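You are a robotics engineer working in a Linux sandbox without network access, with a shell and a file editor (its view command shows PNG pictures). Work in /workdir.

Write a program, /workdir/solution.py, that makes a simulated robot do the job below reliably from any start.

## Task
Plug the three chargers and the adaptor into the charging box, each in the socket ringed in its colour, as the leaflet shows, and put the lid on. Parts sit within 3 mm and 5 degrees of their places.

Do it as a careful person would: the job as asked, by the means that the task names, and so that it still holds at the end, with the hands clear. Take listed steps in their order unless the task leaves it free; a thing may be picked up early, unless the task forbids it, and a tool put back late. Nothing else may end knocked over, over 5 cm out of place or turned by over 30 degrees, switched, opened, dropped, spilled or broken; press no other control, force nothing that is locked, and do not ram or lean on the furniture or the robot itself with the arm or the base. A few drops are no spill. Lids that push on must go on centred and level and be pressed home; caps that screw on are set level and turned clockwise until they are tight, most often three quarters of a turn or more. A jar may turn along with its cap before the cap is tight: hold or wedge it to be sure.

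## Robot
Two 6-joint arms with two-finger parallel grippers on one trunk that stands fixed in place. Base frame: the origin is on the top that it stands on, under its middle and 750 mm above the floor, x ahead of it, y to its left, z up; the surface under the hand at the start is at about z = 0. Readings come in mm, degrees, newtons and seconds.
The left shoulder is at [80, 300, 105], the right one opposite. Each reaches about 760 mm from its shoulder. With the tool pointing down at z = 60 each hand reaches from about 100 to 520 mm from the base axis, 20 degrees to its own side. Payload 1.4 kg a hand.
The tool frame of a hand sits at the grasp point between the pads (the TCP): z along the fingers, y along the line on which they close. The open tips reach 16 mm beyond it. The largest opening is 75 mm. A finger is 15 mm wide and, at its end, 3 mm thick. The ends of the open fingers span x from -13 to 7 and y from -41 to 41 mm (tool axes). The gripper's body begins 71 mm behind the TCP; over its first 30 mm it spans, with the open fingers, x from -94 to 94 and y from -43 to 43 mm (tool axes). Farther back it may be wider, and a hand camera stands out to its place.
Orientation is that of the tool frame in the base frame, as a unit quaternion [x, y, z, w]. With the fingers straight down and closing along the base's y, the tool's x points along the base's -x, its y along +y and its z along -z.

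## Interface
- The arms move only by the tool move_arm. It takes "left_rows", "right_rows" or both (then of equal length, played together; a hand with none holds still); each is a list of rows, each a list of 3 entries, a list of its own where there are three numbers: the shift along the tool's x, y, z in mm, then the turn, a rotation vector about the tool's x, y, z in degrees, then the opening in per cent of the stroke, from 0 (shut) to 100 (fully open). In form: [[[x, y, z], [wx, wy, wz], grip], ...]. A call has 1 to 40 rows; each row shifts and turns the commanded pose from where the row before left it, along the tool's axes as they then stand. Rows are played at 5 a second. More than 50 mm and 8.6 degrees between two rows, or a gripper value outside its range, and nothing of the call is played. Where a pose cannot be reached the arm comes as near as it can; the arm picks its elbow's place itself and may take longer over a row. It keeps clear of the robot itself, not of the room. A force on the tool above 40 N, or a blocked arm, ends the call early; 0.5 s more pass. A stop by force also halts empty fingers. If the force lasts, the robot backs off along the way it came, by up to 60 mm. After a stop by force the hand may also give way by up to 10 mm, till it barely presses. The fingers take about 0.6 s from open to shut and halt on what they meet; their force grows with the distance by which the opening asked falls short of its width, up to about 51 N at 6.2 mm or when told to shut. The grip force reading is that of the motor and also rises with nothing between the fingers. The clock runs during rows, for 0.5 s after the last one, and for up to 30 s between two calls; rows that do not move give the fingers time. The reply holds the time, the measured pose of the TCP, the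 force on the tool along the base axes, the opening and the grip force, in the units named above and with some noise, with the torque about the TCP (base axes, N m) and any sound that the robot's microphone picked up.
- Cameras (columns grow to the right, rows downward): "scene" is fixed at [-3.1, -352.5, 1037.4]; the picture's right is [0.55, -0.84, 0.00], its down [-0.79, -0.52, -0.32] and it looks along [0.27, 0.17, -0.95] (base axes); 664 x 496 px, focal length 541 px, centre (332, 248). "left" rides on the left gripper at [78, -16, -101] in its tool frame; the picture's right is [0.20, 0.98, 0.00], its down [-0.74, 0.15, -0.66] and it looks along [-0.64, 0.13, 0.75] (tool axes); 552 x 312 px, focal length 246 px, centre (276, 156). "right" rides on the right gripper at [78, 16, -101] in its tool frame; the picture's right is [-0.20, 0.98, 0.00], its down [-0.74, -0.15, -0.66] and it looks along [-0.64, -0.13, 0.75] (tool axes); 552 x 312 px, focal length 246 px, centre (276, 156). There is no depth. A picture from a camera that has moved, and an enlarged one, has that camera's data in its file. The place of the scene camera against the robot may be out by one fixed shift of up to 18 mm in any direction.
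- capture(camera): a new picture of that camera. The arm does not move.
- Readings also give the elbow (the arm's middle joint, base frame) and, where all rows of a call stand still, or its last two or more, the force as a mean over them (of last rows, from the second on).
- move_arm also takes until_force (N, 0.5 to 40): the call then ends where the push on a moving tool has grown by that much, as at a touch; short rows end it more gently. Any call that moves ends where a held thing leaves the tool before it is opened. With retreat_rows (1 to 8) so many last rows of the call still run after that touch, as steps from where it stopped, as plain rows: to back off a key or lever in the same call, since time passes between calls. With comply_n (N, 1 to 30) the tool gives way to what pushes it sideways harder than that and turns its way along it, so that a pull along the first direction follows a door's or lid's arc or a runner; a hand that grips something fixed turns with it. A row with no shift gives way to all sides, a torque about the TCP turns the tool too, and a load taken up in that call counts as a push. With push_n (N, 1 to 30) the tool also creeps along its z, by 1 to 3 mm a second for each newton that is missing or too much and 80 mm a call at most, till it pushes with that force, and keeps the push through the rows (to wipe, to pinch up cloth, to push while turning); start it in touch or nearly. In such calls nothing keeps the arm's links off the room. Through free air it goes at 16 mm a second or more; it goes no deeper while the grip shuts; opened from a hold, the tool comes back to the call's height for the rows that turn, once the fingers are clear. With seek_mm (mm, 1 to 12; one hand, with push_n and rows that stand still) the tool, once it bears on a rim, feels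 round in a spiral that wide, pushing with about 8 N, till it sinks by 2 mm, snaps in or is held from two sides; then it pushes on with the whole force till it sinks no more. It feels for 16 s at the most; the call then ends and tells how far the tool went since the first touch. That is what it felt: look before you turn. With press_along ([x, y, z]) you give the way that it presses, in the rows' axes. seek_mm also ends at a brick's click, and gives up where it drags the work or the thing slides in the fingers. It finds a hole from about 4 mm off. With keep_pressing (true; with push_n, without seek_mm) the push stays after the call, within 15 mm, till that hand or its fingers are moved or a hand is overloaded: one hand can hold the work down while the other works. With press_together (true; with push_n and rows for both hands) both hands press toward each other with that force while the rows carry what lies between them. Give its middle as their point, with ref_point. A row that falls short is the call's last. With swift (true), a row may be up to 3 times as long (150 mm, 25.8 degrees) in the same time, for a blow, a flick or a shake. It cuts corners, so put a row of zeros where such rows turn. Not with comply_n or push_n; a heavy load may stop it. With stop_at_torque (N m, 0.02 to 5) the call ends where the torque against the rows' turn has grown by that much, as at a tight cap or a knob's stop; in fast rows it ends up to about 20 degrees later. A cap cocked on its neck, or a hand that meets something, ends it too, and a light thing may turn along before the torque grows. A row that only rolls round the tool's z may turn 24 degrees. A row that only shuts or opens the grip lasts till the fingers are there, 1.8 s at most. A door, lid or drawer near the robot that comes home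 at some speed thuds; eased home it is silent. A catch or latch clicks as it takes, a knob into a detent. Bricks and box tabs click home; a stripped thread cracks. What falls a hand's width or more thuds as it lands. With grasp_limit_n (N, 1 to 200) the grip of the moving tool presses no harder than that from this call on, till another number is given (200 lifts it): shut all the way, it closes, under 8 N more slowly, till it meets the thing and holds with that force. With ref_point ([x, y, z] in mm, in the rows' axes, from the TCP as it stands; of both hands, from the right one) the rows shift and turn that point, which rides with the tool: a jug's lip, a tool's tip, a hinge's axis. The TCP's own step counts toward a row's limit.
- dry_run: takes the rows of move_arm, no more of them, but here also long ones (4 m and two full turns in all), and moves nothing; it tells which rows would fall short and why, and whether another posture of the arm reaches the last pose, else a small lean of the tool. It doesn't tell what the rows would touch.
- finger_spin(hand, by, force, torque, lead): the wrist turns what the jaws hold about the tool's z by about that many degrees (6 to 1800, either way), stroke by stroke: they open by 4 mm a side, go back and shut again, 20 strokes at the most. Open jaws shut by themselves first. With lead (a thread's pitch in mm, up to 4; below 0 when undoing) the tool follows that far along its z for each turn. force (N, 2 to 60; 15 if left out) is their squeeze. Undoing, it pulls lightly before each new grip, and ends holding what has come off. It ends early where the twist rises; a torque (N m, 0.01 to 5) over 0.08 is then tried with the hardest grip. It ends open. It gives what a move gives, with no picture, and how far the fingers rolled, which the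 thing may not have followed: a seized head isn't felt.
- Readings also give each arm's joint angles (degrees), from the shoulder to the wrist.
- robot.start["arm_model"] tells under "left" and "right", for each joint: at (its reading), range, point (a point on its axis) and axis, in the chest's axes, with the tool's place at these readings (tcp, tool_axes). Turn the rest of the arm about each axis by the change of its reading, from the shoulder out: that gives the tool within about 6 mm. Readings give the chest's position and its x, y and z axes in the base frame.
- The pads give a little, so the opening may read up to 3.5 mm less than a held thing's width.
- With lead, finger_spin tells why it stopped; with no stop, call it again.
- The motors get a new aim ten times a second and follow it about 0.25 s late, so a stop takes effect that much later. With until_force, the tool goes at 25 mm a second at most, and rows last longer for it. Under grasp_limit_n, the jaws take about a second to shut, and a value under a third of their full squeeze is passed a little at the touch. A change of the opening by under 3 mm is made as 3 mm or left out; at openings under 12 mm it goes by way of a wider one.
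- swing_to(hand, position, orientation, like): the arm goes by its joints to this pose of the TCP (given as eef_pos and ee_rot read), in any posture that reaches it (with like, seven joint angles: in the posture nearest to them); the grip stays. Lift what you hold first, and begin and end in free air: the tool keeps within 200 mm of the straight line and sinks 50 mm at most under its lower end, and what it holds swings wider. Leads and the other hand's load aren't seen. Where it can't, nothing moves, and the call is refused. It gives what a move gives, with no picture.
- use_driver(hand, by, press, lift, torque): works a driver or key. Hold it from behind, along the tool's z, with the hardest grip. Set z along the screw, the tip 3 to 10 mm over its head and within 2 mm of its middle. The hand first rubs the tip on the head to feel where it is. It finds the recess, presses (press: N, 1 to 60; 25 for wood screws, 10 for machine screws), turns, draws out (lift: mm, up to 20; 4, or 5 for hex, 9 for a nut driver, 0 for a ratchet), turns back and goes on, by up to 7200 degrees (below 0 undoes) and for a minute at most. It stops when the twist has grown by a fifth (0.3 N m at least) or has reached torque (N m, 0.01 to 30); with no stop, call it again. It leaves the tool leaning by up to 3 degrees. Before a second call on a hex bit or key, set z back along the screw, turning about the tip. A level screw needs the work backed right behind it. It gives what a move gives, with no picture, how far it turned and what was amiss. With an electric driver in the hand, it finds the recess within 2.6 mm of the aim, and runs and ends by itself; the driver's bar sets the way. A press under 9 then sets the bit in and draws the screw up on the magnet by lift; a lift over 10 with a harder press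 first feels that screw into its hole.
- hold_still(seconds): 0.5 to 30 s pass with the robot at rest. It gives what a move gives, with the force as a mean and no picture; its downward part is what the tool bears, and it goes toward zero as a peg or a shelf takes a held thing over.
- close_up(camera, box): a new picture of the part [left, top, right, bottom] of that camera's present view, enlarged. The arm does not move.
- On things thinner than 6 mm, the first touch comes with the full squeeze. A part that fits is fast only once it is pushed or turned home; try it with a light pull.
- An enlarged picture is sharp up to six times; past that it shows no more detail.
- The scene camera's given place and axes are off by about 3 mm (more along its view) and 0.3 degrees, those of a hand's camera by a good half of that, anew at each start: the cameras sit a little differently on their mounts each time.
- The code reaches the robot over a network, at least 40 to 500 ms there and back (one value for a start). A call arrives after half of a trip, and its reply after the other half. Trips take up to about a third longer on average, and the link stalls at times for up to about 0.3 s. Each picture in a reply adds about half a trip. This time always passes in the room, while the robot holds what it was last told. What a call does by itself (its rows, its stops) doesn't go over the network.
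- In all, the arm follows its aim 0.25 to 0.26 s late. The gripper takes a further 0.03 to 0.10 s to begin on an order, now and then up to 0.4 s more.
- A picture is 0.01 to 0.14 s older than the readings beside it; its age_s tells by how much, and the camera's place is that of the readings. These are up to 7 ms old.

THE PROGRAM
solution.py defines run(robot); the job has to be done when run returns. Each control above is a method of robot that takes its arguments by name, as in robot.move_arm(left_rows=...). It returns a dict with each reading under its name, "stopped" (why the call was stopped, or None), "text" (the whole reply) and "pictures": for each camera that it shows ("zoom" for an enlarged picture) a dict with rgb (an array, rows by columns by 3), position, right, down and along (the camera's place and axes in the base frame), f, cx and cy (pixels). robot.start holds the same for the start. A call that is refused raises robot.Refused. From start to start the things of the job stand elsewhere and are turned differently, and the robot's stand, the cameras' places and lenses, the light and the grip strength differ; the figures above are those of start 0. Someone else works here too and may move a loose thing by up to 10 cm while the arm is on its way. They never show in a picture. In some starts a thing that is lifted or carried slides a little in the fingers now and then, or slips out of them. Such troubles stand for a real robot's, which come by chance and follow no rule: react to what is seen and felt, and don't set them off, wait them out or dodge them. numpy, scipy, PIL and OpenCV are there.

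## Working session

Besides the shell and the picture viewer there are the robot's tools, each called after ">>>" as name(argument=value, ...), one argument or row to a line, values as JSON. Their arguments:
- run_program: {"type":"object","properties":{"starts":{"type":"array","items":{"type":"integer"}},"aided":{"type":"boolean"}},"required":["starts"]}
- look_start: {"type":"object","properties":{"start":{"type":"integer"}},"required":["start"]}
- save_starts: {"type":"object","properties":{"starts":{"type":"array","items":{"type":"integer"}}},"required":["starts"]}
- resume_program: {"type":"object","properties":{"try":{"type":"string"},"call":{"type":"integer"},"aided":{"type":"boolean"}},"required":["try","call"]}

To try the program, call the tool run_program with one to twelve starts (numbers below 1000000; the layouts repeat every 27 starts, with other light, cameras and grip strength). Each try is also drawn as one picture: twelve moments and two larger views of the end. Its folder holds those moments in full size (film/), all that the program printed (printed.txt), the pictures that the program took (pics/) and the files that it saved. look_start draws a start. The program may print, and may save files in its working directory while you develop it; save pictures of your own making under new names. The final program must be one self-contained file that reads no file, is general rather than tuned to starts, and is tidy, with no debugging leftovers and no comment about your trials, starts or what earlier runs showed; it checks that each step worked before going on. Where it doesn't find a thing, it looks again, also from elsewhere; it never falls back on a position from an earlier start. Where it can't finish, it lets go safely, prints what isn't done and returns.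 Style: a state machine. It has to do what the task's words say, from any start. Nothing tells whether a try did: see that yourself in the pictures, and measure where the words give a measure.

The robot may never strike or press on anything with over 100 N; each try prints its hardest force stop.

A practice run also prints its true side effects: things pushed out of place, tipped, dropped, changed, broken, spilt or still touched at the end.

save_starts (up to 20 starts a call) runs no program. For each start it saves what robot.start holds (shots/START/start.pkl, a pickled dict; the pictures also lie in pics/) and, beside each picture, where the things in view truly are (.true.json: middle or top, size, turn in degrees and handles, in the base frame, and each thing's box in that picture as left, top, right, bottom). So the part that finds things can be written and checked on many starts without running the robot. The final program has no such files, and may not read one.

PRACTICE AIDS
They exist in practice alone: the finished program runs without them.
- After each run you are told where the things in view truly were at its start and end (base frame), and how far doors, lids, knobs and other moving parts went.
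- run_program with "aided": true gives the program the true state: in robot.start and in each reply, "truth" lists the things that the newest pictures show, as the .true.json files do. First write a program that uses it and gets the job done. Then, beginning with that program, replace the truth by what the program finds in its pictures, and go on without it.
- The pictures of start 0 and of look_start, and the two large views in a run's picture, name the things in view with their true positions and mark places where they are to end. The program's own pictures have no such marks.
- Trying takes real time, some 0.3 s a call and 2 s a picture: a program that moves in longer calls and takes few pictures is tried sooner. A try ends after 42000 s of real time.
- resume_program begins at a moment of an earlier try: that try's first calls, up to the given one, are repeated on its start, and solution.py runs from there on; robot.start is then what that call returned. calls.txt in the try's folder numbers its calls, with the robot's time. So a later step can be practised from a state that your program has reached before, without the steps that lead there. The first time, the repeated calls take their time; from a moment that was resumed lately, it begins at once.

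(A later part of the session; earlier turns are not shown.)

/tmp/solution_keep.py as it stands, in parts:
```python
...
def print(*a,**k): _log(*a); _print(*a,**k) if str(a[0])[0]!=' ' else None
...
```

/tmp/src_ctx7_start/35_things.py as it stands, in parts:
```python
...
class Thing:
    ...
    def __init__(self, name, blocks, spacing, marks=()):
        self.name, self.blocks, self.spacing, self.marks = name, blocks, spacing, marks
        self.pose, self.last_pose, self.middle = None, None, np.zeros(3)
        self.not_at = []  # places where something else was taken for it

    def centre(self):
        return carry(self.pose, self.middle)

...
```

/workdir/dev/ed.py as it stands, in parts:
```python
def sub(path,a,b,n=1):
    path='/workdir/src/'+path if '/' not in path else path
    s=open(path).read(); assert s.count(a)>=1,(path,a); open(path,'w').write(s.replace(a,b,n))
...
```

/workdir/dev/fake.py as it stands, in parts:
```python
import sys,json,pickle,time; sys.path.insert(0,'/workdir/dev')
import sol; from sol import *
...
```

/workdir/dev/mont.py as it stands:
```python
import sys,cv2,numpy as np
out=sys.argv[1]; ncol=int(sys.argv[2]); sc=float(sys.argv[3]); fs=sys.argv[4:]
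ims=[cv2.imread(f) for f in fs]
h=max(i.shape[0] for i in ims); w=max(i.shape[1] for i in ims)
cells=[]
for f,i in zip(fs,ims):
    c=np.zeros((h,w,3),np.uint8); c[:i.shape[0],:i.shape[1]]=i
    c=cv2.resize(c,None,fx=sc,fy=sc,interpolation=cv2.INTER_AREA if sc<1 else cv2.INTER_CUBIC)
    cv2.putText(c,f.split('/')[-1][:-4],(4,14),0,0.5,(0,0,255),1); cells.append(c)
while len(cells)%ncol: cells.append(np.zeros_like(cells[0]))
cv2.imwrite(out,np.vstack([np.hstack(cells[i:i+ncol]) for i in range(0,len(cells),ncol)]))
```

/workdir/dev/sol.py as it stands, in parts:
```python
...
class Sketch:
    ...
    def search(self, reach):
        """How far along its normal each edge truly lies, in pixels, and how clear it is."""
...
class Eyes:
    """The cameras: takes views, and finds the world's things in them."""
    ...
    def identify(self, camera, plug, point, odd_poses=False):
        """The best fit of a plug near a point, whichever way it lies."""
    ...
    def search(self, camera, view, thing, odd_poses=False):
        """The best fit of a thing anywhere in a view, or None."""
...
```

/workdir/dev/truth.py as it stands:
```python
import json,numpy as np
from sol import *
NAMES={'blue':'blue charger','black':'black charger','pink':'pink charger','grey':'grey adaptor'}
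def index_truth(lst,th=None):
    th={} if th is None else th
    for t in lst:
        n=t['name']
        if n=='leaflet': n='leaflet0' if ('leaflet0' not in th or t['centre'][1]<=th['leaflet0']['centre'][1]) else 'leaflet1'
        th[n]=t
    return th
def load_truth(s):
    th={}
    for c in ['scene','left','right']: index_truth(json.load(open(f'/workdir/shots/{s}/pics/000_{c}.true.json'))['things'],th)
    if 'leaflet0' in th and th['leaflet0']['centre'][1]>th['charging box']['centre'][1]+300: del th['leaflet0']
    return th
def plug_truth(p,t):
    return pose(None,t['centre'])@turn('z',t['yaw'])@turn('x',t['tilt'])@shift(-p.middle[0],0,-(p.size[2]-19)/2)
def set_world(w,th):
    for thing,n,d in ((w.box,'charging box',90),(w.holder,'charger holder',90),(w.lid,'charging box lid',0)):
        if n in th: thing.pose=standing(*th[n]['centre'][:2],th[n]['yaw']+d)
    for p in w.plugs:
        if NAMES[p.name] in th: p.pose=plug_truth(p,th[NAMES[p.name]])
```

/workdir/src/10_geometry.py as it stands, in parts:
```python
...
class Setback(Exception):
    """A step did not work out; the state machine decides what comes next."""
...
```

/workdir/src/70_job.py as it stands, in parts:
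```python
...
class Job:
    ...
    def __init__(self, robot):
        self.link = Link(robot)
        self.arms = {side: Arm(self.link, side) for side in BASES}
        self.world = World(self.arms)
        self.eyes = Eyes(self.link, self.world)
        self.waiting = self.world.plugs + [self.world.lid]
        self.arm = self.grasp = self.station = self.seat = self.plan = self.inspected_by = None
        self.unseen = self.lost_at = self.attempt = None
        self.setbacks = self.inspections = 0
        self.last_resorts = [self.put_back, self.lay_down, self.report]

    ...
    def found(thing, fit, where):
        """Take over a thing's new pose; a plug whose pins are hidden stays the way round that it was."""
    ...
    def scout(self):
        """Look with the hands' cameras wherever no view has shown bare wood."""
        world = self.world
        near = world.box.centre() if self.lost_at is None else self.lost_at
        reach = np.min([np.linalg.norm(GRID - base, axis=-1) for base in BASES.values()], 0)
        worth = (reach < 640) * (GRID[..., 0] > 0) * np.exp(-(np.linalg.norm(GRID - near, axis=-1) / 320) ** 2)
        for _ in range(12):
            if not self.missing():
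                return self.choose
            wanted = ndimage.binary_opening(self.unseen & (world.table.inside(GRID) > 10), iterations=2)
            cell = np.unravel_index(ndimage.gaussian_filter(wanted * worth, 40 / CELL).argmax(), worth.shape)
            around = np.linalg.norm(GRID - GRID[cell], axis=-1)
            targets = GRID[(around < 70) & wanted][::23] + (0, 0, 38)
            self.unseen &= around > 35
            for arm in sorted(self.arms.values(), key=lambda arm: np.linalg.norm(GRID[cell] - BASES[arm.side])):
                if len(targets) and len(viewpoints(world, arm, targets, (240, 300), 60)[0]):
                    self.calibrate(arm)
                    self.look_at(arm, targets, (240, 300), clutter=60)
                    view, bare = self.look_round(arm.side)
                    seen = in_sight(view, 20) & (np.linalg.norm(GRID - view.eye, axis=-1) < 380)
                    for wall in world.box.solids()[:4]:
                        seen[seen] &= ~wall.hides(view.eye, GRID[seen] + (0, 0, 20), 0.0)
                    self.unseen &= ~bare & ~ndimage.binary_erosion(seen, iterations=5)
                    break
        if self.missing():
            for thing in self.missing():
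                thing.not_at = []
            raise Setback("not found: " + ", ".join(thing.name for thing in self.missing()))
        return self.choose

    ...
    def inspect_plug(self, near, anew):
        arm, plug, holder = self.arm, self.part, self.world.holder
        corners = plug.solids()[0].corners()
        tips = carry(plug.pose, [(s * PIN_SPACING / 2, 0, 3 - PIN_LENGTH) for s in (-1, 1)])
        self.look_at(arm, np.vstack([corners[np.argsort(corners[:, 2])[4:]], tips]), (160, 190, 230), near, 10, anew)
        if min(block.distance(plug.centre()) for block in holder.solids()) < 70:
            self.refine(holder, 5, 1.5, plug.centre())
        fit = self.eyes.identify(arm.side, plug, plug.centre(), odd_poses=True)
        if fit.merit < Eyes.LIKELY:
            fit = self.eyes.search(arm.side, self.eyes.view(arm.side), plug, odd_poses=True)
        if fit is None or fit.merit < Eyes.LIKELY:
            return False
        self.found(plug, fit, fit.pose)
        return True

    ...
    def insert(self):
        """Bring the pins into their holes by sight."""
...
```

```bash
cd /workdir && sed -n 180,245p runs/037_start2/log.txt | tr -s ' ' | cut -c1-160 | grep -v " cal "; echo ...; sed -n 598,640p runs/037_start2/log.txt | tr -s ' ' | cut -c1-160| grep -v " cal "
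```

```text
[228] identify black m-0.26 sh0.75 st0.16 li0.62 ha0.45 pin8/0.03 moved [-1.1 -0. 0.6] [-0. 0.1 -0.9] err [-38.5 557.4 4.8]
[228] == choose t=422 real=458
[228] == inspect t=422 real=461
[232] identify black m0.29 sh1.00 st0.62 li0.99 ha0.49 pin48/0.24 moved [-0.3 -0.2 -2.9] [0.9 0.6 0.2] err [150.8 643.5 9.5]
[234] identify black m-0.02 sh0.41 st0.35 li0.99 ha0.64 pin5/0.00 moved [ 1.1 -1.5 -0.2] [ 0.2 -0. 4.7] err [-86.4 846.2 -1.8]
[235] identify black m-0.02 sh0.38 st0.49 li0.94 ha0.61 pin7/0.00 moved [-1.1 -6.5 -1.2] [-0.5 0.7 0.2] err [-79.7 737.3 4.3]
[236] identify black m0.34 sh1.00 st0.58 li0.99 ha0.46 pin48/0.42 moved [ 1. 0.1 -1.1] [ 1. 0.1 -0.3] err [153.3 644. 9.7]
[237] identify black m-0.03 sh1.00 st0.34 li0.95 ha0.58 pin48/0.23 moved [0.9 1.5 0.7] [-0.5 0. 0.3] err [274.1 605.2 12.8]
[238] identify black m-0.23 sh0.69 st0.20 li0.67 ha0.60 pin6/0.00 moved [-0.2 0.3 -0.1] [ 0.2 -0. -0.2] err [ 10.3 638.1 0.3]
[239] identify black m-0.30 sh0.56 st0.14 li0.59 ha0.64 pin0/0.00 moved [-0. -0.1 -0. ] [-0. 0. -0.5] err [-60.9 676.2 0.6]
[241] identify black m0.22 sh1.00 st0.56 li0.97 ha0.52 pin48/0.24 moved [ 0.1 -0.7 -0.6] [0.4 0.2 1.6] err [138.8 638.8 10.3]
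[243] identify black m0.19 sh1.00 st0.55 li0.97 ha0.52 pin48/0.21 moved [ 0.6 -0.5 -1.3] [ 0.8 -0.3 2. ] err [138.1 638.5 11.6]
[244] identify black m0.39 sh0.86 st0.61 li0.87 ha0.32 pin48/0.58 moved [-0.2 -0.6 -1.1] [-0.1 -0.4 -0.9] err [132.4 556.6 10.5]
[245] identify black m0.14 sh0.46 st0.48 li0.97 ha0.50 pin3/0.05 moved [0.4 1.1 0.2] [0.1 0.1 4.4] err [318.9 414.3 1.5]
[246] identify black m0.21 sh0.47 st0.55 li0.99 ha0.46 pin0/0.00 moved [1.8 0.5 0.5] [ 0.1 -0.1 1.6] err [277.8 616.1 2.6]
[247] identify black m0.22 sh0.48 st0.69 li0.80 ha0.28 pin1/0.00 moved [ 0.9 3. -1.4] [-13.2 -0.7 -5.5] err [144.6 496.9 -2.2]
[248] identify black m0.25 sh0.49 st0.62 li0.99 ha0.51 pin38/0.69 moved [ 5.9 -1.9 1.9] [ 5.3 22.9 3. ] err [376.2 797.9 6.7]
[248] !! SETBACK the black part is not where it was
[248] == withdraw t=472 real=520
[252] == choose t=494 real=524
[252] == survey t=494 real=524
[256] identify black m0.20 sh0.85 st0.58 li0.78 ha0.34 pin23/0.51 moved [-3.7 0. 3. ] [-0.1 0.4 -1.7] err [122.1 637.8 6.9]
[257] identify black m-0.15 sh0.62 st0.32 li0.91 ha0.60 pin0/0.00 moved [ 1.9 -0.4 0.2] [-0. 0.1 5.5] err [-111.7 262.3 -5.7]
[258] identify black m0.31 sh0.77 st0.77 li0.84 ha0.10 pin8/0.00 moved [ 0.5 -1.9 -1.3] [-6.8 2.4 0.1] err [144.9 553. 0.3]
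[259] identify black m0.15 sh0.41 st0.62 li0.93 ha0.10 pin0/0.00 moved [-2.5 1.4 -8.8] [ 0. -25.5 -0.3] err [-120.4 151.9 -1.5]
[260] identify black m-0.01 sh0.77 st0.54 li0.92 ha0.39 pin8/0.03 moved [ 1.6 1.3 -1.1] [ 8.4 -11.4 -2.6] err [-82.4 367.5 -6.6]
[261] identify black m-0.20 sh0.23 st0.44 li0.98 ha0.42 pin0/0.00 moved [-0.3 0.6 -0. ] [0. 0.1 2.1] err [ 417.3 -386.7 19.3]
[265] identify black m-0.15 sh0.62 st0.32 li0.93 ha0.61 pin0/0.00 moved [ 1.7 -0.2 0.1] [0. 0.1 4.6] err [-114.8 266.9 0.6]
[266] identify black m0.17 sh0.83 st0.56 li0.80 ha0.36 pin19/0.47 moved [-4.3 0.6 4.2] [ 0.1 0.2 -1.4] err [124.4 636.6 3.6]
[267] identify black m0.40 sh0.77 st0.66 li0.93 ha0.11 pin8/0.00 moved [ 4.4 -0.9 -5.3] [0.1 0.2 0.5] err [144.1 554.8 1.6]
[268] identify black m0.10 sh0.35 st0.68 li0.88 ha0.10 pin0/0.00 moved [-1.3 2.7 -9.8] [ -1.8 -25.1 2.9] err [-115.8 149.1 -4.1]
[269] identify black m-0.19 sh0.81 st0.50 li0.91 ha0.38 pin16/0.02 moved [ 0.9 0.4 -1. ] [ 5.6 -11.9 -4. ] err [-81.7 360.9 -3.4]
[270] identify black m-0.26 sh0.12 st0.30 li0.86 ha0.09 pin10/0.63 moved [-0.8 -0.7 -0.9] [-0. -0. -0.5] err [161.7 236. -0.2]
[270] == choose t=522 real=577
[270] == inspect t=522 real=577
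[274] identify black m0.44 sh1.00 st0.72 li0.93 ha0.63 pin48/0.52 moved [-0.3 0. -1.6] [-0.8 0.3 -0.9] err [140.2 549.9 11.6]
[276] identify black m0.38 sh1.00 st0.65 li0.96 ha0.74 pin48/0.55 moved [ 0.4 0.5 -1.5] [-0. -0.1 -0.2] err [140.4 550.1 11.2]
[277] identify black m-0.25 sh0.55 st0.14 li0.52 ha0.35 pin20/0.46 moved [ 0.1 -0.4 0.3] [-0.1 -0. -1.6] err [ -6.3 431.1 3.6]
[278] identify black m-0.01 sh0.58 st0.32 li0.91 ha0.54 pin6/0.01 moved [-2. 0.5 -0.1] [ 0. -0.1 -2.1] err [116.8 429.6 2.6]
[279] identify black m-0.15 sh0.92 st0.23 li0.89 ha0.74 pin48/0.48 moved [-1.8 -2. 2.1] [6.5 2.5 2.8] err [115.7 464.3 6.5]
[280] identify black m0.00 sh0.53 st0.44 li0.62 ha0.31 pin43/0.57 moved [ 8.9 1. 11.6] [-10. -7.1 2.1] err [277.1 742. 13.2]
[281] identify black m-0.11 sh0.77 st0.28 li0.38 ha0.17 pin45/0.66 moved [ 0.4 -0.6 -0.1] [-0. -0. -0.2] err [262.6 669.6 2.3]
[283] identify black m0.24 sh1.00 st0.70 li0.93 ha0.65 pin48/0.52 moved [ -3.2 3.4 -13.6] [-3.8 -8.5 0.4] err [152. 546.5 -0.8]
[285] identify black m0.14 sh0.98 st0.36 li0.92 ha0.34 pin48/0.47 moved [-0.4 -0.2 0.3] [-0. 0.2 -3.1] err [ 23.4 951.9 18.8]
[286] identify black m-0.09 sh0.37 st0.26 li0.70 ha0.31 pin24/0.66 moved [ 0. -0.6 0.2] [0.1 0.1 1.1] err [-21.2 445.4 13.7]
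[287] identify black m0.33 sh1.00 st0.61 li0.86 ha0.64 pin48/0.63 moved [0.5 0. 1.1] [ 0.2 -0.4 2.5] err [158.3 545.8 12.2]
[288] identify black m0.02 sh0.37 st0.44 li0.93 ha0.40 pin0/0.00 moved [ 0. 1. -0.2] [0.1 0.1 1.9] err [128.3 429.6 -0.7]
[289] identify black m-0.20 sh0.56 st0.20 li0.62 ha0.42 pin0/0.00 moved [-1.1 0.7 0.4] [-0.1 0.1 -1.8] err [-38.3 556.3 5.2]
[290] identify black m0.02 sh0.21 st0.82 li0.99 ha0.17 pin0/0.00 moved [ 4. 13.6 3. ] [-21.8 6.9 -6.9] err [-65.4 717.2 24. ]
[290] !! SETBACK the black part is not where it was
[290] == withdraw t=566 real=636
[294] == choose t=590 real=641
[294] == survey t=590 real=641
[298] identify black m0.18 sh0.85 st0.57 li0.78 ha0.34 pin23/0.48 moved [-3.9 0.2 3.6] [-0.1 0.3 -2.2] err [121.6 638. 7.6]
[299] identify black m-0.13 sh0.62 st0.32 li0.93 ha0.60 pin0/0.00 moved [ 0.2 0.5 -1.1] [ 0.1 0. -2.1] err [-115.9 268.3 2.6]
[300] identify black m0.11 sh0.34 st0.73 li0.99 ha0.26 pin0/0.00 moved [-0.5 2.7 -9. ] [ 0.7 -24.4 -0.1] err [-114. 151.5 -8. ]
[301] identify black m-0.16 sh0.79 st0.54 li0.91 ha0.39 pin12/0.05 moved [ 1.1 2.7 -4.4] [ 8.4 -15.6 -4. ] err [-86.2 371.8 -2.3]
[302] identify black m-0.19 sh0.26 st0.39 li0.98 ha0.42 pin0/0.00 moved [-0.7 0.3 -0.7] [-0. 0.2 2.1] err [ 423. -396.1 13.2]
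[303] identify black m-0.38 sh0.21 st0.23 li0.00 ha0.15 pin10/0.79 moved [-1.6 -1.7 -1. ] [ 0.9 -0.6 -1.2] err [228.5 153.4 -19.2]
[307] identify black m-0.15 sh0.62 st0.31 li0.92 ha0.60 pin0/0.00 moved [ 2.1 -0.4 0.4] [-0. 0.1 4.7] err [-114.7 266.7 0.3]
[308] identify black m0.17 sh0.85 st0.57 li0.79 ha0.35 pin22/0.47 moved [-4.3 0.8 3.8] [-0. 0.2 -0.8] err [121.9 637.8 7. ]
[309] identify black m0.15 sh0.41 st0.61 li0.92 ha0.10 pin0/0.00 moved [-2.6 1.3 -8.6] [ 1.3 -25.5 -0.1] err [-120.4 151.7 -1.5]
[310] identify black m-0.17 sh0.79 st0.53 li0.91 ha0.38 pin12/0.01 moved [ 0.5 1.3 -1.4] [ 10.3 -14.8 -3.8] err [-86.5 370.2 -0. ]
[311] identify black m-0.23 sh0.11 st0.41 li0.85 ha0.09 pin9/0.81 moved [ 0.1 -0.2 0.2] [-0. -0. -0.4] err [166.9 237.6 0.8]
[312] identify black m-0.38 sh0.72 st0.14 li0.98 ha0.84 pin1/0.00 moved [-0.1 -0.1 0. ] [-0. -0. 0.5] err [ 60.3 -410.9 12.1]
[316] identify black m-0.15 sh0.62 st0.31 li0.93 ha0.61 pin0/0.00 moved [ 1.8 -0.3 -0. ] [-0. 0.2 4.6] err [-114.7 266.8 0.5]
...
[750] held grey m0.58 sh0.54 st0.80 li0.94 ha0.00 pin0/0.00 moved [0.5 0.7 1.2] [-0.2 0.3 -0.1] err [ 0.6 -2.6 0.6] true [220.0, -404.0, 49.0] 1
[750] fit box m0.24 sh0.12 st0.70 li0.72 moved [ 0.4 0.1 -0.2] [ 0.1 -0.1 0.2] err [ 0.4 -3.9 -1.1]
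[750] == push_home t=1569 real=1500
[752] move {} [ 0.1 -2. 13.3] [ 1.4 -0.5 0. ] []
[753] move {} [-0.5 0. 15.8] [ 2.6 1.5 -0.2] ['heard: snap']
[757] == check_plug t=1583 real=1515
[758] fit grey m0.65 sh0.61 st0.90 li0.96 ha0.23 pin0/0.00 moved [-0.6 0.9 1. ] [ 0.5 -0.2 -0.2] err [-0.2 -2.5 0.8]
[758] == next_part t=1583 real=1516
[758] == choose t=1583 real=1516
[758] == inspect t=1583 real=1516
[761] fit lid m-0.15 sh0.85 st0.17 li0.50 moved [ 5. -21.8 -0.8] [-0.2 -0.1 0.6] err [ 51. -67.5 -0.8]
[763] fit lid m-0.16 sh0.81 st0.18 li0.42 moved [-13.4 -11.1 -0.1] [-0.1 0.1 -0.3] err [ 32.6 -56.8 -0.1]
[763] !! SETBACK the lid part is not where it was
[763] == withdraw t=1594 real=1523
[767] == choose t=1601 real=1526
[767] == survey t=1601 real=1526
[771] fit lid m0.73 sh1.00 st0.81 li0.94 moved [ 5.6 -8.7 -3.7] [ 0.2 -0.3 3. ] err [ 2.6 -0.7 -3.7]
[771] == choose t=1606 real=1531
[771] == inspect t=1606 real=1532
[774] fit lid m0.68 sh0.78 st0.88 li0.83 moved [3.2 1.2 1.5] [ 0.1 -0.1 -0.5] err [3.1 2.5 1.5]
[774] == choose t=1614 real=1535
[775] == sight_box t=1614 real=1536
[778] settle 2 [ 0.2 -0.1 0.4] [ 0. 0. -0.1]
[779] fit box m0.44 sh0.33 st0.75 li0.93 moved [0. 0.5 0.3] [ 0.1 -0.4 -0.3] err [ 0.4 -3.4 -0.8]
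[779] == take lid right w12.0 tilt -4 q[54. 16. 18. 58. -4. 57.] t=1623 real=1540
[782] fit lid m0.61 sh0.65 st0.81 li0.95 moved [1.5 0.3 0.7] [ 1.5 -0. 0.4] err [4.6 2.8 2.3]
[784] settle 2 [0.4 0.3 0.8] [-0. -0.4 0.1]
[785] move {'until_force': 14} [-0.8 -1.3 1.2] [-0.2 -0.1 -0.3] []
[786] fit lid m0.63 sh0.64 st0.83 li0.93 moved [ 1. 0.1 -0.1] [ 0.1 -0.1 -0.2] err [5.6 2.9 2.2]
[787] settle 1 [ 0.1 -0.6 0.5] [-0.2 -0.1 -0.4]
[790] held lid m0.58 sh0.56 st0.80 li0.94 moved [-0.5 -0. 0.2] [ 0.2 0.1 -0.1] err [ 4.1 2.4 24.1] true [209.0, -39.0, 39.0] 2
[790] == bring t=1642 real=1552
[791] == cover rim [ 220. -323. 75.] tilt -5 q[-15. -20. 35. 78. -5. 70.] t=1642 real=1554
[793] held lid m0.59 sh0.56 st0.80 li0.94 moved [-0.1 0.6 0.4] [ 0.2 -0.1 -0. ] err [ -0.1 -2. 120.8] true [223.0, -320.0, 139.0] 0
[795] settle 2 [ 0.6 -0.3 0.3] [0.2 0.1 0.4]
[796] held lid m0.54 sh0.56 st0.81 li0.93 moved [ 0.2 0.2 -4.8] [-0.5 -0.6 0.1] err [ 0.1 -1.7 94.8] true [220.0, -321.0, 113.0] 1
[796] held lid m0.59 sh0.56 st0.81 li0.93 moved [ 0.1 0.1 -5. ] [-0.6 -0.6 0.1] err [ 0. -1.8 94.5] true [220.0, -321.0, 113.0] 1
[800] settle 4 [ 0.3 -0.3 1.5] [ 0.1 -0.2 -0.3]
[801] move {'until_force': 10} [ 0.8 0.1 -1.4] [0.3 0.4 0.1] []
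[802] move {'until_force': 10} [ 0.6 -0.4 0. ] [ 1.3 0. -0.1] []
[804] lid_miss [1.1 0.3 1.9] [220.0, -320.0, 94.0] [220.0, -320.0, 41.0]
[807] move {} [ 0.7 -0.9 17.6] [0.9 1.5 0.6] []
[808] move {} [-1.1 -1.1 18. ] [-0.5 -0.5 0.2] []
```

```bash
cd /workdir && cat > dev/idstat.py <<'E'
import sys,re,glob,numpy as np
T={};F=[]
for f in sorted(sum([glob.glob(f'runs/{a}*/log.txt') for a in sys.argv[1:]],[])):
    st=''
    for l in open(f):
        m=re.match(r'\[(\d+)\] == (\w+)',l)
        if m: st=m[2]; continue
        m=re.match(r'\[(\d+)\]\s+identify (\w+) m(-?[\d.]+) (.*) moved.* err \[(.*)\]',l)
        if m:
            e=np.linalg.norm(np.array(m[5].split(),float)[:2]); me=float(m[3]); cam='scene' if st=='survey' else 'hand'
            if e<25: T.setdefault((cam,m[2]),[]).append((me,f.split('/')[1],m[1]))
            elif me>0.33: F.append((cam,me,m[2],f.split('/')[1],m[1],m[4],round(e)))
for k,v in sorted(T.items()): print(k,len(v),'median',np.median([x[0] for x in v]),sorted(v)[:4])
for x in sorted(F,reverse=True)[:24]: print(x)
E
python3 dev/idstat.py 03
```

```text
('hand', 'black') 49 median 0.67 [(-0.02, '031_start2', '568'), (0.12, '031_start2', '628'), (0.23, '031_start2', '1017'), (0.25, '031_start5', '222')]
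('hand', 'blue') 31 median 0.72 [(0.24, '037_start16', '321'), (0.28, '037_start16', '333'), (0.57, '037_start16', '352'), (0.66, '037_start15', '69')]
('hand', 'grey') 28 median 0.74 [(0.09, '037_start16', '122'), (0.26, '037_start16', '348'), (0.56, '037_start16', '667'), (0.58, '037_start16', '356')]
('hand', 'pink') 85 median 0.63 [(-0.17, '031_start8', '757'), (-0.16, '031_start8', '487'), (-0.12, '031_start8', '745'), (-0.09, '031_start8', '647')]
('scene', 'black') 14 median 0.5 [(0.14, '031_start2', '476'), (0.17, '031_start2', '766'), (0.18, '031_start2', '1057'), (0.18, '031_start2', '1345')]
('scene', 'blue') 9 median 0.69 [(0.61, '037_start15', '16'), (0.64, '031_start9', '20'), (0.68, '031_start5', '25'), (0.68, '037_start9', '20')]
('scene', 'grey') 16 median 0.595 [(0.1, '037_start16', '256'), (0.1, '037_start16', '34'), (0.1, '037_start16', '51'), (0.11, '037_start16', '273')]
('scene', 'pink') 29 median 0.47 [(-0.33, '031_start9', '479'), (-0.13, '031_start9', '483'), (-0.04, '031_start8', '387'), (-0.0, '031_start9', '13')]
('scene', 0.4, 'black', '037_start2', '34', 'sh0.77 st0.67 li0.93 ha0.11 pin8/0.00', 573)
('scene', 0.4, 'black', '037_start2', '267', 'sh0.77 st0.66 li0.93 ha0.11 pin8/0.00', 573)
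('scene', 0.4, 'black', '031_start2', '15', 'sh0.75 st0.68 li0.92 ha0.12 pin6/0.00', 572)
('scene', 0.39, 'black', '031_start2', '702', 'sh0.75 st0.68 li0.91 ha0.10 pin6/0.00', 467)
('scene', 0.38, 'black', '037_start2', '16', 'sh0.77 st0.65 li0.92 ha0.11 pin8/0.00', 573)
('scene', 0.38, 'black', '031_start2', '773', 'sh0.75 st0.66 li0.91 ha0.11 pin6/0.00', 466)
('scene', 0.38, 'black', '031_start2', '684', 'sh0.76 st0.66 li0.91 ha0.12 pin7/0.00', 466)
('scene', 0.38, 'black', '031_start2', '1445', 'sh0.75 st0.66 li0.91 ha0.12 pin6/0.00', 466)
('scene', 0.38, 'black', '031_start2', '1113', 'sh0.75 st0.67 li0.89 ha0.11 pin6/0.00', 466)
('scene', 0.38, 'black', '031_start2', '1054', 'sh0.75 st0.67 li0.90 ha0.11 pin6/0.00', 467)
('scene', 0.37, 'black', '031_start2', '923', 'sh0.75 st0.66 li0.88 ha0.11 pin6/0.00', 467)
('scene', 0.36, 'black', '031_start2', '599', 'sh0.75 st0.66 li0.86 ha0.11 pin6/0.00', 467)
('hand', 0.77, 'blue', '031_start9', '110', 'sh1.00 st0.94 li0.79 ha0.08 pin48/0.88', 28)
('hand', 0.76, 'blue', '037_start9', '108', 'sh1.00 st0.94 li0.78 ha0.08 pin48/0.89', 27)
('hand', 0.69, 'black', '031_start9', '215', 'sh1.00 st0.94 li0.99 ha0.80 pin48/0.91', 27)
('hand', 0.68, 'black', '037_start9', '205', 'sh1.00 st0.94 li0.99 ha0.79 pin48/0.90', 26)
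('hand', 0.5, 'black', '031_start2', '721', 'sh0.73 st0.74 li0.96 ha0.39 pin20/0.72', 549)
('hand', 0.5, 'black', '031_start2', '658', 'sh0.64 st0.73 li0.98 ha0.36 pin46/0.86', 160)
('hand', 0.49, 'black', '031_start2', '1079', 'sh0.68 st0.76 li0.86 ha0.33 pin24/0.84', 551)
('hand', 0.48, 'black', '037_start2', '223', 'sh0.71 st0.73 li0.94 ha0.39 pin18/0.66', 651)
('hand', 0.48, 'black', '031_start2', '1062', 'sh1.00 st0.74 li0.94 ha0.59 pin48/0.53', 462)
('hand', 0.46, 'black', '031_start2', '675', 'sh0.71 st0.65 li0.96 ha0.27 pin48/0.84', 159)
('hand', 0.46, 'black', '031_start2', '194', 'sh1.00 st0.72 li0.93 ha0.58 pin48/0.53', 567)
('hand', 0.45, 'black', '037_start2', '215', 'sh1.00 st0.73 li0.91 ha0.60 pin48/0.53', 567)
```

```bash
cd /workdir && python3 - <<'E'
import sys,re,glob,numpy as np
T=[]
for f in sorted(glob.glob('runs/0[23]*/log.txt')):
    st=''
    for l in open(f):
        m=re.match(r'\[(\d+)\] == (\w+)',l)
        if m: st=m[2]; continue
        m=re.match(r'\[(\d+)\]\s+identify (\w+) m(-?[\d.]+) (.*) moved.* err \[(.*)\]',l)
        if m and st=='inspect':
            e=np.linalg.norm(np.array(m[5].split(),float)[:2]); me=float(m[3])
            if e<30 and 0.3<me<0.6: T.append((me,m[2],f.split('/')[1],m[1],m[4],round(e)))
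for t in sorted(T): print(t)
E
grep -v "settle\|identify" runs/037_start9/log.txt | head -40 | tr -s ' ' | cut -c1-150
```

```text
(0.32, 'black', '026_start0', '139', 'sh0.65 st0.89 li0.33 ha0.25 pin0/0.00', 2)
(0.36, 'black', '026_start0', '142', 'sh0.58 st0.93 li0.35 ha0.23 pin0/0.00', 2)
(0.36, 'black', '026_start4', '547', 'sh1.00 st0.86 li0.37 ha0.24 pin48/0.76', 2)
(0.36, 'black', '026_start4', '549', 'sh1.00 st0.87 li0.32 ha0.24 pin48/0.79', 2)
(0.37, 'black', '026_start4', '152', 'sh1.00 st0.86 li0.37 ha0.24 pin48/0.77', 2)
(0.37, 'black', '026_start4', '154', 'sh1.00 st0.87 li0.39 ha0.25 pin48/0.79', 2)
(0.37, 'black', '026_start4', '303', 'sh1.00 st0.88 li0.34 ha0.24 pin48/0.81', 2)
(0.37, 'black', '026_start4', '305', 'sh1.00 st0.87 li0.34 ha0.22 pin48/0.80', 2)
(0.37, 'grey', '026_start5', '404', 'sh1.00 st0.90 li0.12 ha0.06 pin48/0.90', 2)
(0.38, 'black', '026_start4', '685', 'sh1.00 st0.85 li0.36 ha0.21 pin48/0.77', 2)
(0.38, 'black', '026_start4', '687', 'sh1.00 st0.87 li0.36 ha0.22 pin48/0.79', 2)
(0.38, 'grey', '026_start5', '222', 'sh1.00 st0.90 li0.11 ha0.05 pin48/0.89', 1)
(0.38, 'grey', '026_start5', '357', 'sh1.00 st0.90 li0.11 ha0.04 pin48/0.86', 2)
(0.39, 'grey', '026_start5', '360', 'sh1.00 st0.91 li0.11 ha0.04 pin48/0.89', 2)
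(0.39, 'grey', '026_start5', '506', 'sh1.00 st0.90 li0.12 ha0.05 pin48/0.88', 2)
(0.4, 'grey', '026_start5', '225', 'sh1.00 st0.91 li0.15 ha0.05 pin48/0.91', 1)
(0.46, 'black', '027_start2', '285', 'sh0.98 st0.82 li0.99 ha0.61 pin48/0.80', 4)
(0.47, 'black', '027_start2', '292', 'sh0.99 st0.82 li0.99 ha0.58 pin48/0.79', 5)
(0.47, 'black', '027_start4', '139', 'sh1.00 st0.87 li0.97 ha0.66 pin48/0.80', 2)
(0.48, 'pink', '026_start3', '249', 'sh0.52 st0.86 li1.00 ha0.19 pin0/0.00', 2)
(0.48, 'pink', '027_start4', '211', 'sh0.70 st0.82 li0.88 ha0.15 pin0/0.00', 4)
(0.49, 'black', '026_start3', '152', 'sh1.00 st0.90 li0.89 ha0.61 pin48/0.82', 3)
(0.49, 'black', '031_start2', '1559', 'sh0.94 st0.77 li0.99 ha0.82 pin48/0.79', 3)
(0.51, 'black', '027_start2', '307', 'sh1.00 st0.93 li0.99 ha0.72 pin48/0.88', 4)
(0.52, 'black', '020_start1', '77', 'sh0.90 st0.86 li0.88 ha0.40 pin32/0.72', 3)
(0.52, 'black', '026_start0', '106', 'sh1.00 st0.93 li0.91 ha0.63 pin48/0.89', 2)
(0.52, 'black', '027_start2', '255', 'sh1.00 st0.92 li0.99 ha0.69 pin48/0.85', 5)
(0.53, 'black', '027_start2', '240', 'sh1.00 st0.94 li0.99 ha0.72 pin48/0.89', 5)
(0.54, 'black', '020_start1', '107', 'sh0.57 st0.92 li0.87 ha0.28 pin0/0.00', 1)
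(0.54, 'black', '026_start3', '128', 'sh1.00 st0.90 li0.76 ha0.38 pin48/0.82', 4)
(0.54, 'black', '027_start2', '221', 'sh1.00 st0.94 li0.99 ha0.68 pin48/0.88', 5)
(0.54, 'black', '027_start2', '270', 'sh1.00 st0.93 li0.99 ha0.68 pin48/0.87', 4)
(0.54, 'black', '027_start2', '363', 'sh1.00 st0.90 li0.98 ha0.59 pin48/0.78', 5)
(0.54, 'pink', '026_start3', '306', 'sh0.68 st0.96 li0.92 ha0.50 pin0/0.00', 2)
(0.55, 'black', '027_start2', '454', 'sh1.00 st0.90 li0.98 ha0.58 pin48/0.80', 6)
(0.55, 'black', '027_start4', '166', 'sh0.57 st0.91 li0.98 ha0.35 pin0/0.00', 1)
(0.55, 'pink', '027_start4', '239', 'sh0.68 st0.96 li0.91 ha0.47 pin0/0.00', 2)
(0.56, 'black', '026_start5', '120', 'sh0.62 st0.92 li0.99 ha0.29 pin0/0.00', 6)
(0.56, 'black', '027_start2', '409', 'sh1.00 st0.91 li0.98 ha0.58 pin48/0.80', 5)
(0.56, 'black', '027_start2', '478', 'sh1.00 st0.91 li0.98 ha0.56 pin48/0.81', 5)
(0.56, 'black', '027_start5', '126', 'sh0.56 st0.90 li0.99 ha0.30 pin0/0.00', 3)
(0.56, 'grey', '020_start1', '281', 'sh1.00 st0.80 li0.89 ha0.17 pin48/0.81', 2)
(0.56, 'grey', '020_start1', '323', 'sh1.00 st0.80 li0.89 ha0.17 pin48/0.77', 2)
(0.56, 'grey', '037_start16', '667', 'sh0.73 st0.73 li0.99 ha0.19 pin0/0.00', 5)
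(0.56, 'pink', '020_start1', '215', 'sh0.68 st0.97 li0.92 ha0.46 pin0/0.00', 0)
(0.56, 'pink', '026_start5', '158', 'sh0.68 st0.95 li0.92 ha0.43 pin0/0.00', 1)
(0.57, 'black', '027_start2', '337', 'sh0.97 st0.90 li0.99 ha0.53 pin44/0.76', 2)
(0.57, 'black', '027_start2', '386', 'sh1.00 st0.91 li0.98 ha0.57 pin48/0.83', 6)
(0.57, 'black', '027_start2', '430', 'sh1.00 st0.92 li0.98 ha0.58 pin48/0.84', 5)
(0.57, 'blue', '026_start4', '34', 'sh0.95 st0.85 li0.62 ha0.06 pin40/0.70', 2)
(0.57, 'blue', '027_start4', '36', 'sh0.95 st0.85 li0.63 ha0.06 pin40/0.68', 2)
(0.57, 'grey', '020_start1', '304', 'sh1.00 st0.81 li0.91 ha0.17 pin48/0.78', 2)
(0.58, 'black', '027_start2', '323', 'sh0.96 st0.89 li0.99 ha0.49 pin41/0.77', 3)
(0.58, 'grey', '020_start1', '255', 'sh0.99 st0.75 li0.94 ha0.17 pin48/0.78', 2)
(0.58, 'pink', '037_start26', '303', 'sh0.70 st0.90 li0.91 ha0.55 pin0/0.00', 4)
(0.59, 'black', '031_start5', '167', 'sh0.69 st0.87 li0.98 ha0.29 pin12/0.66', 21)
[0] == begin t=0 real=0
[1] fit feet m0.32 sh0.54 st0.70 li0.00 moved [-9.2 -0.3 0.8] [ 0. -0. 0.1] err 
[1] == survey t=0 real=1
[5] fit box m-0.21 sh0.64 st0.15 li0.30 moved [-2.1 -3.5 -1.3] [0. 0.2 0.7] err [99.9 40.5 -1.3]
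[6] fit box m-0.22 sh0.49 st0.10 li0.34 moved [ 4.9 -2.7 -2.8] [ 0.2 -0.2 -0.6] err [138.9 217.3 -2.8]
[7] fit box m-0.22 sh0.62 st0.08 li0.41 moved [-3.9 -0.6 0.3] [-0.2 0.2 1.2] err [194.1 139.4 0.3]
[8] fit lid m0.72 sh0.92 st0.83 li0.93 moved [ 7.2 -8.8 -4.7] [ 0.1 0.1 -1.4] err [ 1.2 -4.8 -4.7]
[9] fit holder m-0.13 sh0.74 st0.07 li0.71 moved [20.4 12.8 3. ] [ 0.1 0.1 -3.8] err [ -7.6 807.8 3. ]
[10] fit holder m0.28 sh0.31 st0.57 li0.82 moved [ 4.2 -9.3 -2.8] [0.3 0.2 4.9] err [-15.8 -6.3 -2.8]
[11] fit holder m-0.15 sh0.52 st0.04 li0.65 moved [-5.3 1.4 -2.9] [-0. 0.1 -3.2] err [-73.3 828.4 -2.9]
[24] fit box m-0.21 sh0.69 st0.13 li0.36 moved [ 3.1 -3.5 0. ] [0.3 0.1 0.3] err [105.1 216.5 0. ]
[25] fit box m-0.30 sh0.70 st0.09 li0.26 moved [20.1 -3.9 10.9] [-0.1 -0. 0.3] err [198.1 72.1 10.9]
[26] fit box m-0.17 sh0.41 st0.11 li0.40 moved [ 3.1 -4.5 2. ] [ 0.1 -0.1 -0.8] err [137.1 215.5 2. ]
[27] fit holder m-0.10 sh0.62 st0.14 li0.66 moved [ 26.9 -20.8 16.5] [-0. -0. 3.] err [ 10.9 770.2 16.5]
[28] fit holder m-0.12 sh0.56 st0.09 li0.65 moved [-19.3 8.3 -10.1] [0. 0.1 0.5] err [-99.3 839.3 -10.1]
[29] fit holder m-0.08 sh0.55 st0.11 li0.71 moved [-3.2 3.1 -0.4] [ 0. -0.1 1.8] err [-19.2 862.1 -0.4]
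[39] fit box m-0.22 sh0.49 st0.11 li0.32 moved [ 5. -8.2 -2.2] [ 0.1 -0. 0.1] err [139. 211.8 -2.2]
[40] fit box m-0.20 sh0.59 st0.10 li0.41 moved [-3.2 0.5 -0.2] [-0.1 0. 1.6] err [194.8 140.5 -0.2]
[41] fit box m-0.15 sh0.36 st0.18 li0.31 moved [-2.3 -8. 2.2] [0.2 0.2 3.7] err [ 19.7 116. 2.2]
[42] fit holder m-0.13 sh0.49 st0.06 li0.66 moved [6.9 2.4 3.8] [-0. 0. 1.2] err [-69.1 829.4 3.8]
[43] fit holder m0.06 sh0.24 st0.26 li0.81 moved [14.9 1.4 5.5] [-0.1 0. 3.1] err [-69.1 932.4 5.5]
[44] fit holder m-0.12 sh0.28 st0.06 li0.61 moved [3.5 2. 0.4] [-0. -0. 1.3] err [ 11.5 -47. 0.4]
[50] == sweep t=40 real=85
[54] fit box m0.74 sh0.76 st0.88 li0.96 moved [ 0.3 0.4 -2.2] [1.2 1.2 1.8] err [-5.7 4.4 -2.2]
[54] == scout t=55 real=92
[56] fit box m0.68 sh0.60 st0.89 li0.96 moved [-1.2 -7.7 -1.6] [0.2 1.1 0.3] err [-7.7 -2.9 -1.6]
[56] cal [ 30. -6. 22. 84. -17. -58.] pre [-1.3 8.3 1.4] [-0.2 -1.1 -0.3]
[58] fit box m0.66 sh0.69 st0.87 li0.90 moved [ 5.9 -1.3 0.3] [1.8 2.5 0.1] err [-0.6 3.4 0.3]
[58] cal [-66. -16. 44. 79. 37. 63.] pre [-11.5 5.2 -1.4] [-1.8 -2.5 -0.1]
[60] fit box m0.70 sh0.66 st0.88 li0.97 moved [0.8 0.9 0.5] [-0.1 -0.4 0. ] err [-5.7 5.6 0.5]
[60] cal [-12. -13. 23. 82. 1. 108.] pre [ 0.3 -1.1 -0.5] [ 0.1 0.4 -0. ]
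[62] fit box m0.71 sh0.68 st0.88 li0.97 moved [ 2.4 -0.6 0.1] [-0.1 -0.3 -0.2] err [-4.1 4.1 0.1]
[62] cal [-25. -30. 25. 85. 16. -53.] pre [-1.5 0.1 0.2] [0.1 0.3 0.2]
[64] fit box m0.73 sh0.84 st0.85 li0.96 moved [-1.2 0.5 0.7] [-0.2 0. 0.1] err [-7.8 5.2 0.7]
[64] cal [-2. 9. 13. 80. 1. -2.] pre [ 1.2 -0.9 -0.7] [ 0.2 -0. -0.1]
[66] fit box m0.68 sh0.62 st0.88 li0.96 moved [-0.7 0.1 0.5] [ 0.1 0.3 -0.3] err [-7.2 4.9 0.5]
[66] cal [-42. 2. 21. 84. 25. 59.] pre [ 0.2 0.2 -0.5] [-0.1 -0.3 0.3]
[66] errors [-2.7 -0.1 0. -0.7 -0.7 -2.8] [-6.5 18.1 -1.4] [ 0.1 -0.6 -0. ] [-0.2 -0.9 0. ] res [1.5 0.5]
[69] fit holder m-0.16 sh0.43 st0.06 li0.59 moved [-19.3 3.5 -0.2] [ 0. 0. -4.] err [ 60.7 -17.5 -0.2]
[70] fit holder m-0.09 sh0.64 st0.22 li0.53 moved [-12.2 -2.5 -5.2] [0.3 0.4 3.7] err [ 55.8 108.5 -5.2]
```

```bash
cd /workdir && python3 - <<'E'
import sys; sys.path.insert(0,'/workdir/dev')
from ed import *
sub('35_things.py',"        self.not_at = []  # places where something else was taken for it\n","        self.not_at = []  # places where something else was taken for it\n        self.in_doubt = True  # till it has been seen from close by\n")
sub('70_job.py','''        fit = self.eyes.identify(arm.side, plug, plug.centre(), odd_poses=True)
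        if fit.merit < Eyes.LIKELY:''','''        needed = Eyes.SURE - 0.02 if plug.in_doubt else Eyes.LIKELY
        fit = self.eyes.identify(arm.side, plug, plug.centre(), odd_poses=True)
        if fit.merit < needed:''')
sub('70_job.py','''        if fit is None or fit.merit < Eyes.LIKELY:
            return False
        self.found(plug, fit, fit.pose)
''','''        if fit is None or fit.merit < needed:
            return False
        self.found(plug, fit, fit.pose)
        plug.in_doubt = False
''')
sub('70_job.py','''        self.attempt = None
        raise Setback(f"the {thing.name} part {what}")''','''        self.attempt, thing.in_doubt = None, True
        raise Setback(f"the {thing.name} part {what}")''')
sub('70_job.py','                thing.not_at = []\n','                thing.not_at, thing.in_doubt = [], False\n')
E
python3 - <<'E'
import re
out=[]
for l in open('/workdir/runs/037_start16/log.txt'):
    m=re.match(r'\[(\d+)\]',l)
    if not m or int(m[1])>360: continue
    k=re.search(r'(identify|fit) (\w+) m(-?[\d.]+) (sh\S+ st\S+).*err \[(.*)\]',l)
    if k:
        import numpy as np
        e=np.linalg.norm(np.array(k[5].split(),float)[:2])
        if e<40 and k[2]!='box': print(m[1],k[2],k[3],k[4],round(e))
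    elif '==' in l or '!!' in l: print(l.strip()[:90])
E
ls runs/037_start16/pics | grep -c png; python3 - <<'E'
import json,glob
from PIL import Image
fs=[f for f in sorted(glob.glob('/workdir/runs/037_start16/pics/*.png')) if 'zoom' not in f and int(f.split('/')[-1][:3])<330]
print([f.split('/')[-1][:-4] for f in fs])
E
```

```text
[0] == begin  t=0 real=0
[1] == survey  t=0 real=1
8 lid 0.80 sh1.00 st0.90 2
18 pink 0.71 sh0.98 st0.86 2
21 black 0.50 sh0.98 st0.88 5
34 grey 0.10 sh0.81 st0.66 14
40 blue 0.21 sh0.98 st0.51 26
49 holder 0.33 sh0.62 st0.66 2
51 grey 0.10 sh0.81 st0.67 13
57 blue 0.19 sh0.98 st0.50 26
[60] == scout  t=48 real=110
119 holder -0.16 sh0.57 st0.09 34
122 grey 0.09 sh0.75 st0.47 9
173 blue 0.22 sh0.63 st0.56 33
219 holder 0.26 sh0.47 st0.61 4
221 holder 0.10 sh0.54 st0.34 26
225 grey 0.23 sh0.43 st0.52 27
[230] !! SETBACK not found: holder, grey, blue
[230] == withdraw  t=238 real=368
[234] == choose  t=252 real=371
[234] == survey  t=252 real=371
256 grey 0.10 sh0.81 st0.66 13
262 blue 0.21 sh0.98 st0.51 26
270 holder 0.35 sh0.65 st0.67 2
273 grey 0.11 sh0.81 st0.67 14
279 blue 0.20 sh0.98 st0.51 26
[282] == scout  t=290 real=447
287 holder 0.19 sh0.48 st0.38 12
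295 blue 0.11 sh0.82 st0.40 39
312 holder 0.50 sh0.50 st0.78 4
321 blue 0.24 sh0.29 st0.86 4
333 blue 0.28 sh0.35 st0.85 4
348 grey 0.26 sh0.28 st0.82 5
352 blue 0.57 sh0.50 st0.85 7
356 grey 0.58 sh0.73 st0.82 1
[356] == choose  t=374 real=566
[356] == inspect  t=374 real=567
359 holder 0.40 sh0.41 st0.79 4
360 blue 0.71 sh0.69 st0.92 5
[360] == choose  t=381 real=572
405
['000_left', '000_right', '000_scene', '001_scene', '005_scene', '035_scene', '055_scene', '074_right', '078_right', '080_right', '083_right', '086_right', '088_right', '091_right', '108_right', '124_right', '138_right', '154_right', '170_right', '188_right', '190_right', '204_right', '205_right', '219_left', '221_left', '223_left', '225_left', '227_left', '229_left', '231_left', '248_right', '268_scene', '284_scene', '302_scene', '319_right']
```

```bash
cd /workdir/runs/037_start16/pics && python3 ../../../dev/mont.py /workdir/view/a.png 4 0.62 005_scene.png 055_scene.png 088_right.png 091_right.png 108_right.png 124_right.png 138_right.png 154_right.png 170_right.png 188_right.png 190_right.png 204_right.png 205_right.png 231_left.png 248_right.png 319_right.png; cd /workdir; python3 - <<'E'
import sys; sys.path.insert(0,'dev')
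from truth import *
for n,t in load_truth(16).items(): print(n,t['centre'],end='; ')
E
```

```text
blue charger [386.0, -555.0, 35.0]; black charger [64.0, -599.0, 17.0]; pink charger [346.0, -271.0, 14.0]; grey adaptor [240.0, -555.0, 36.0]; charging box lid [261.0, -80.0, 18.0]; leaflet0 [530.0, -226.0, 133.0]; charging box [220.0, -320.0, 41.0]; camera body [287.0, 134.0, 18.0]; camera bracket [306.0, 488.0, 9.0]; battery cover [300.0, 50.0, 8.0]; steel thumb nut [175.0, 150.0, 8.0]; charging box cord [493.0, -548.0, 21.0]; charger holder [270.0, -555.0, 14.0]; camera battery [180.0, 60.0, 14.0]; charging box plug [637.0, -620.0, 160.0]; leaflet1 [509.0, 290.0, 133.0]; 
```

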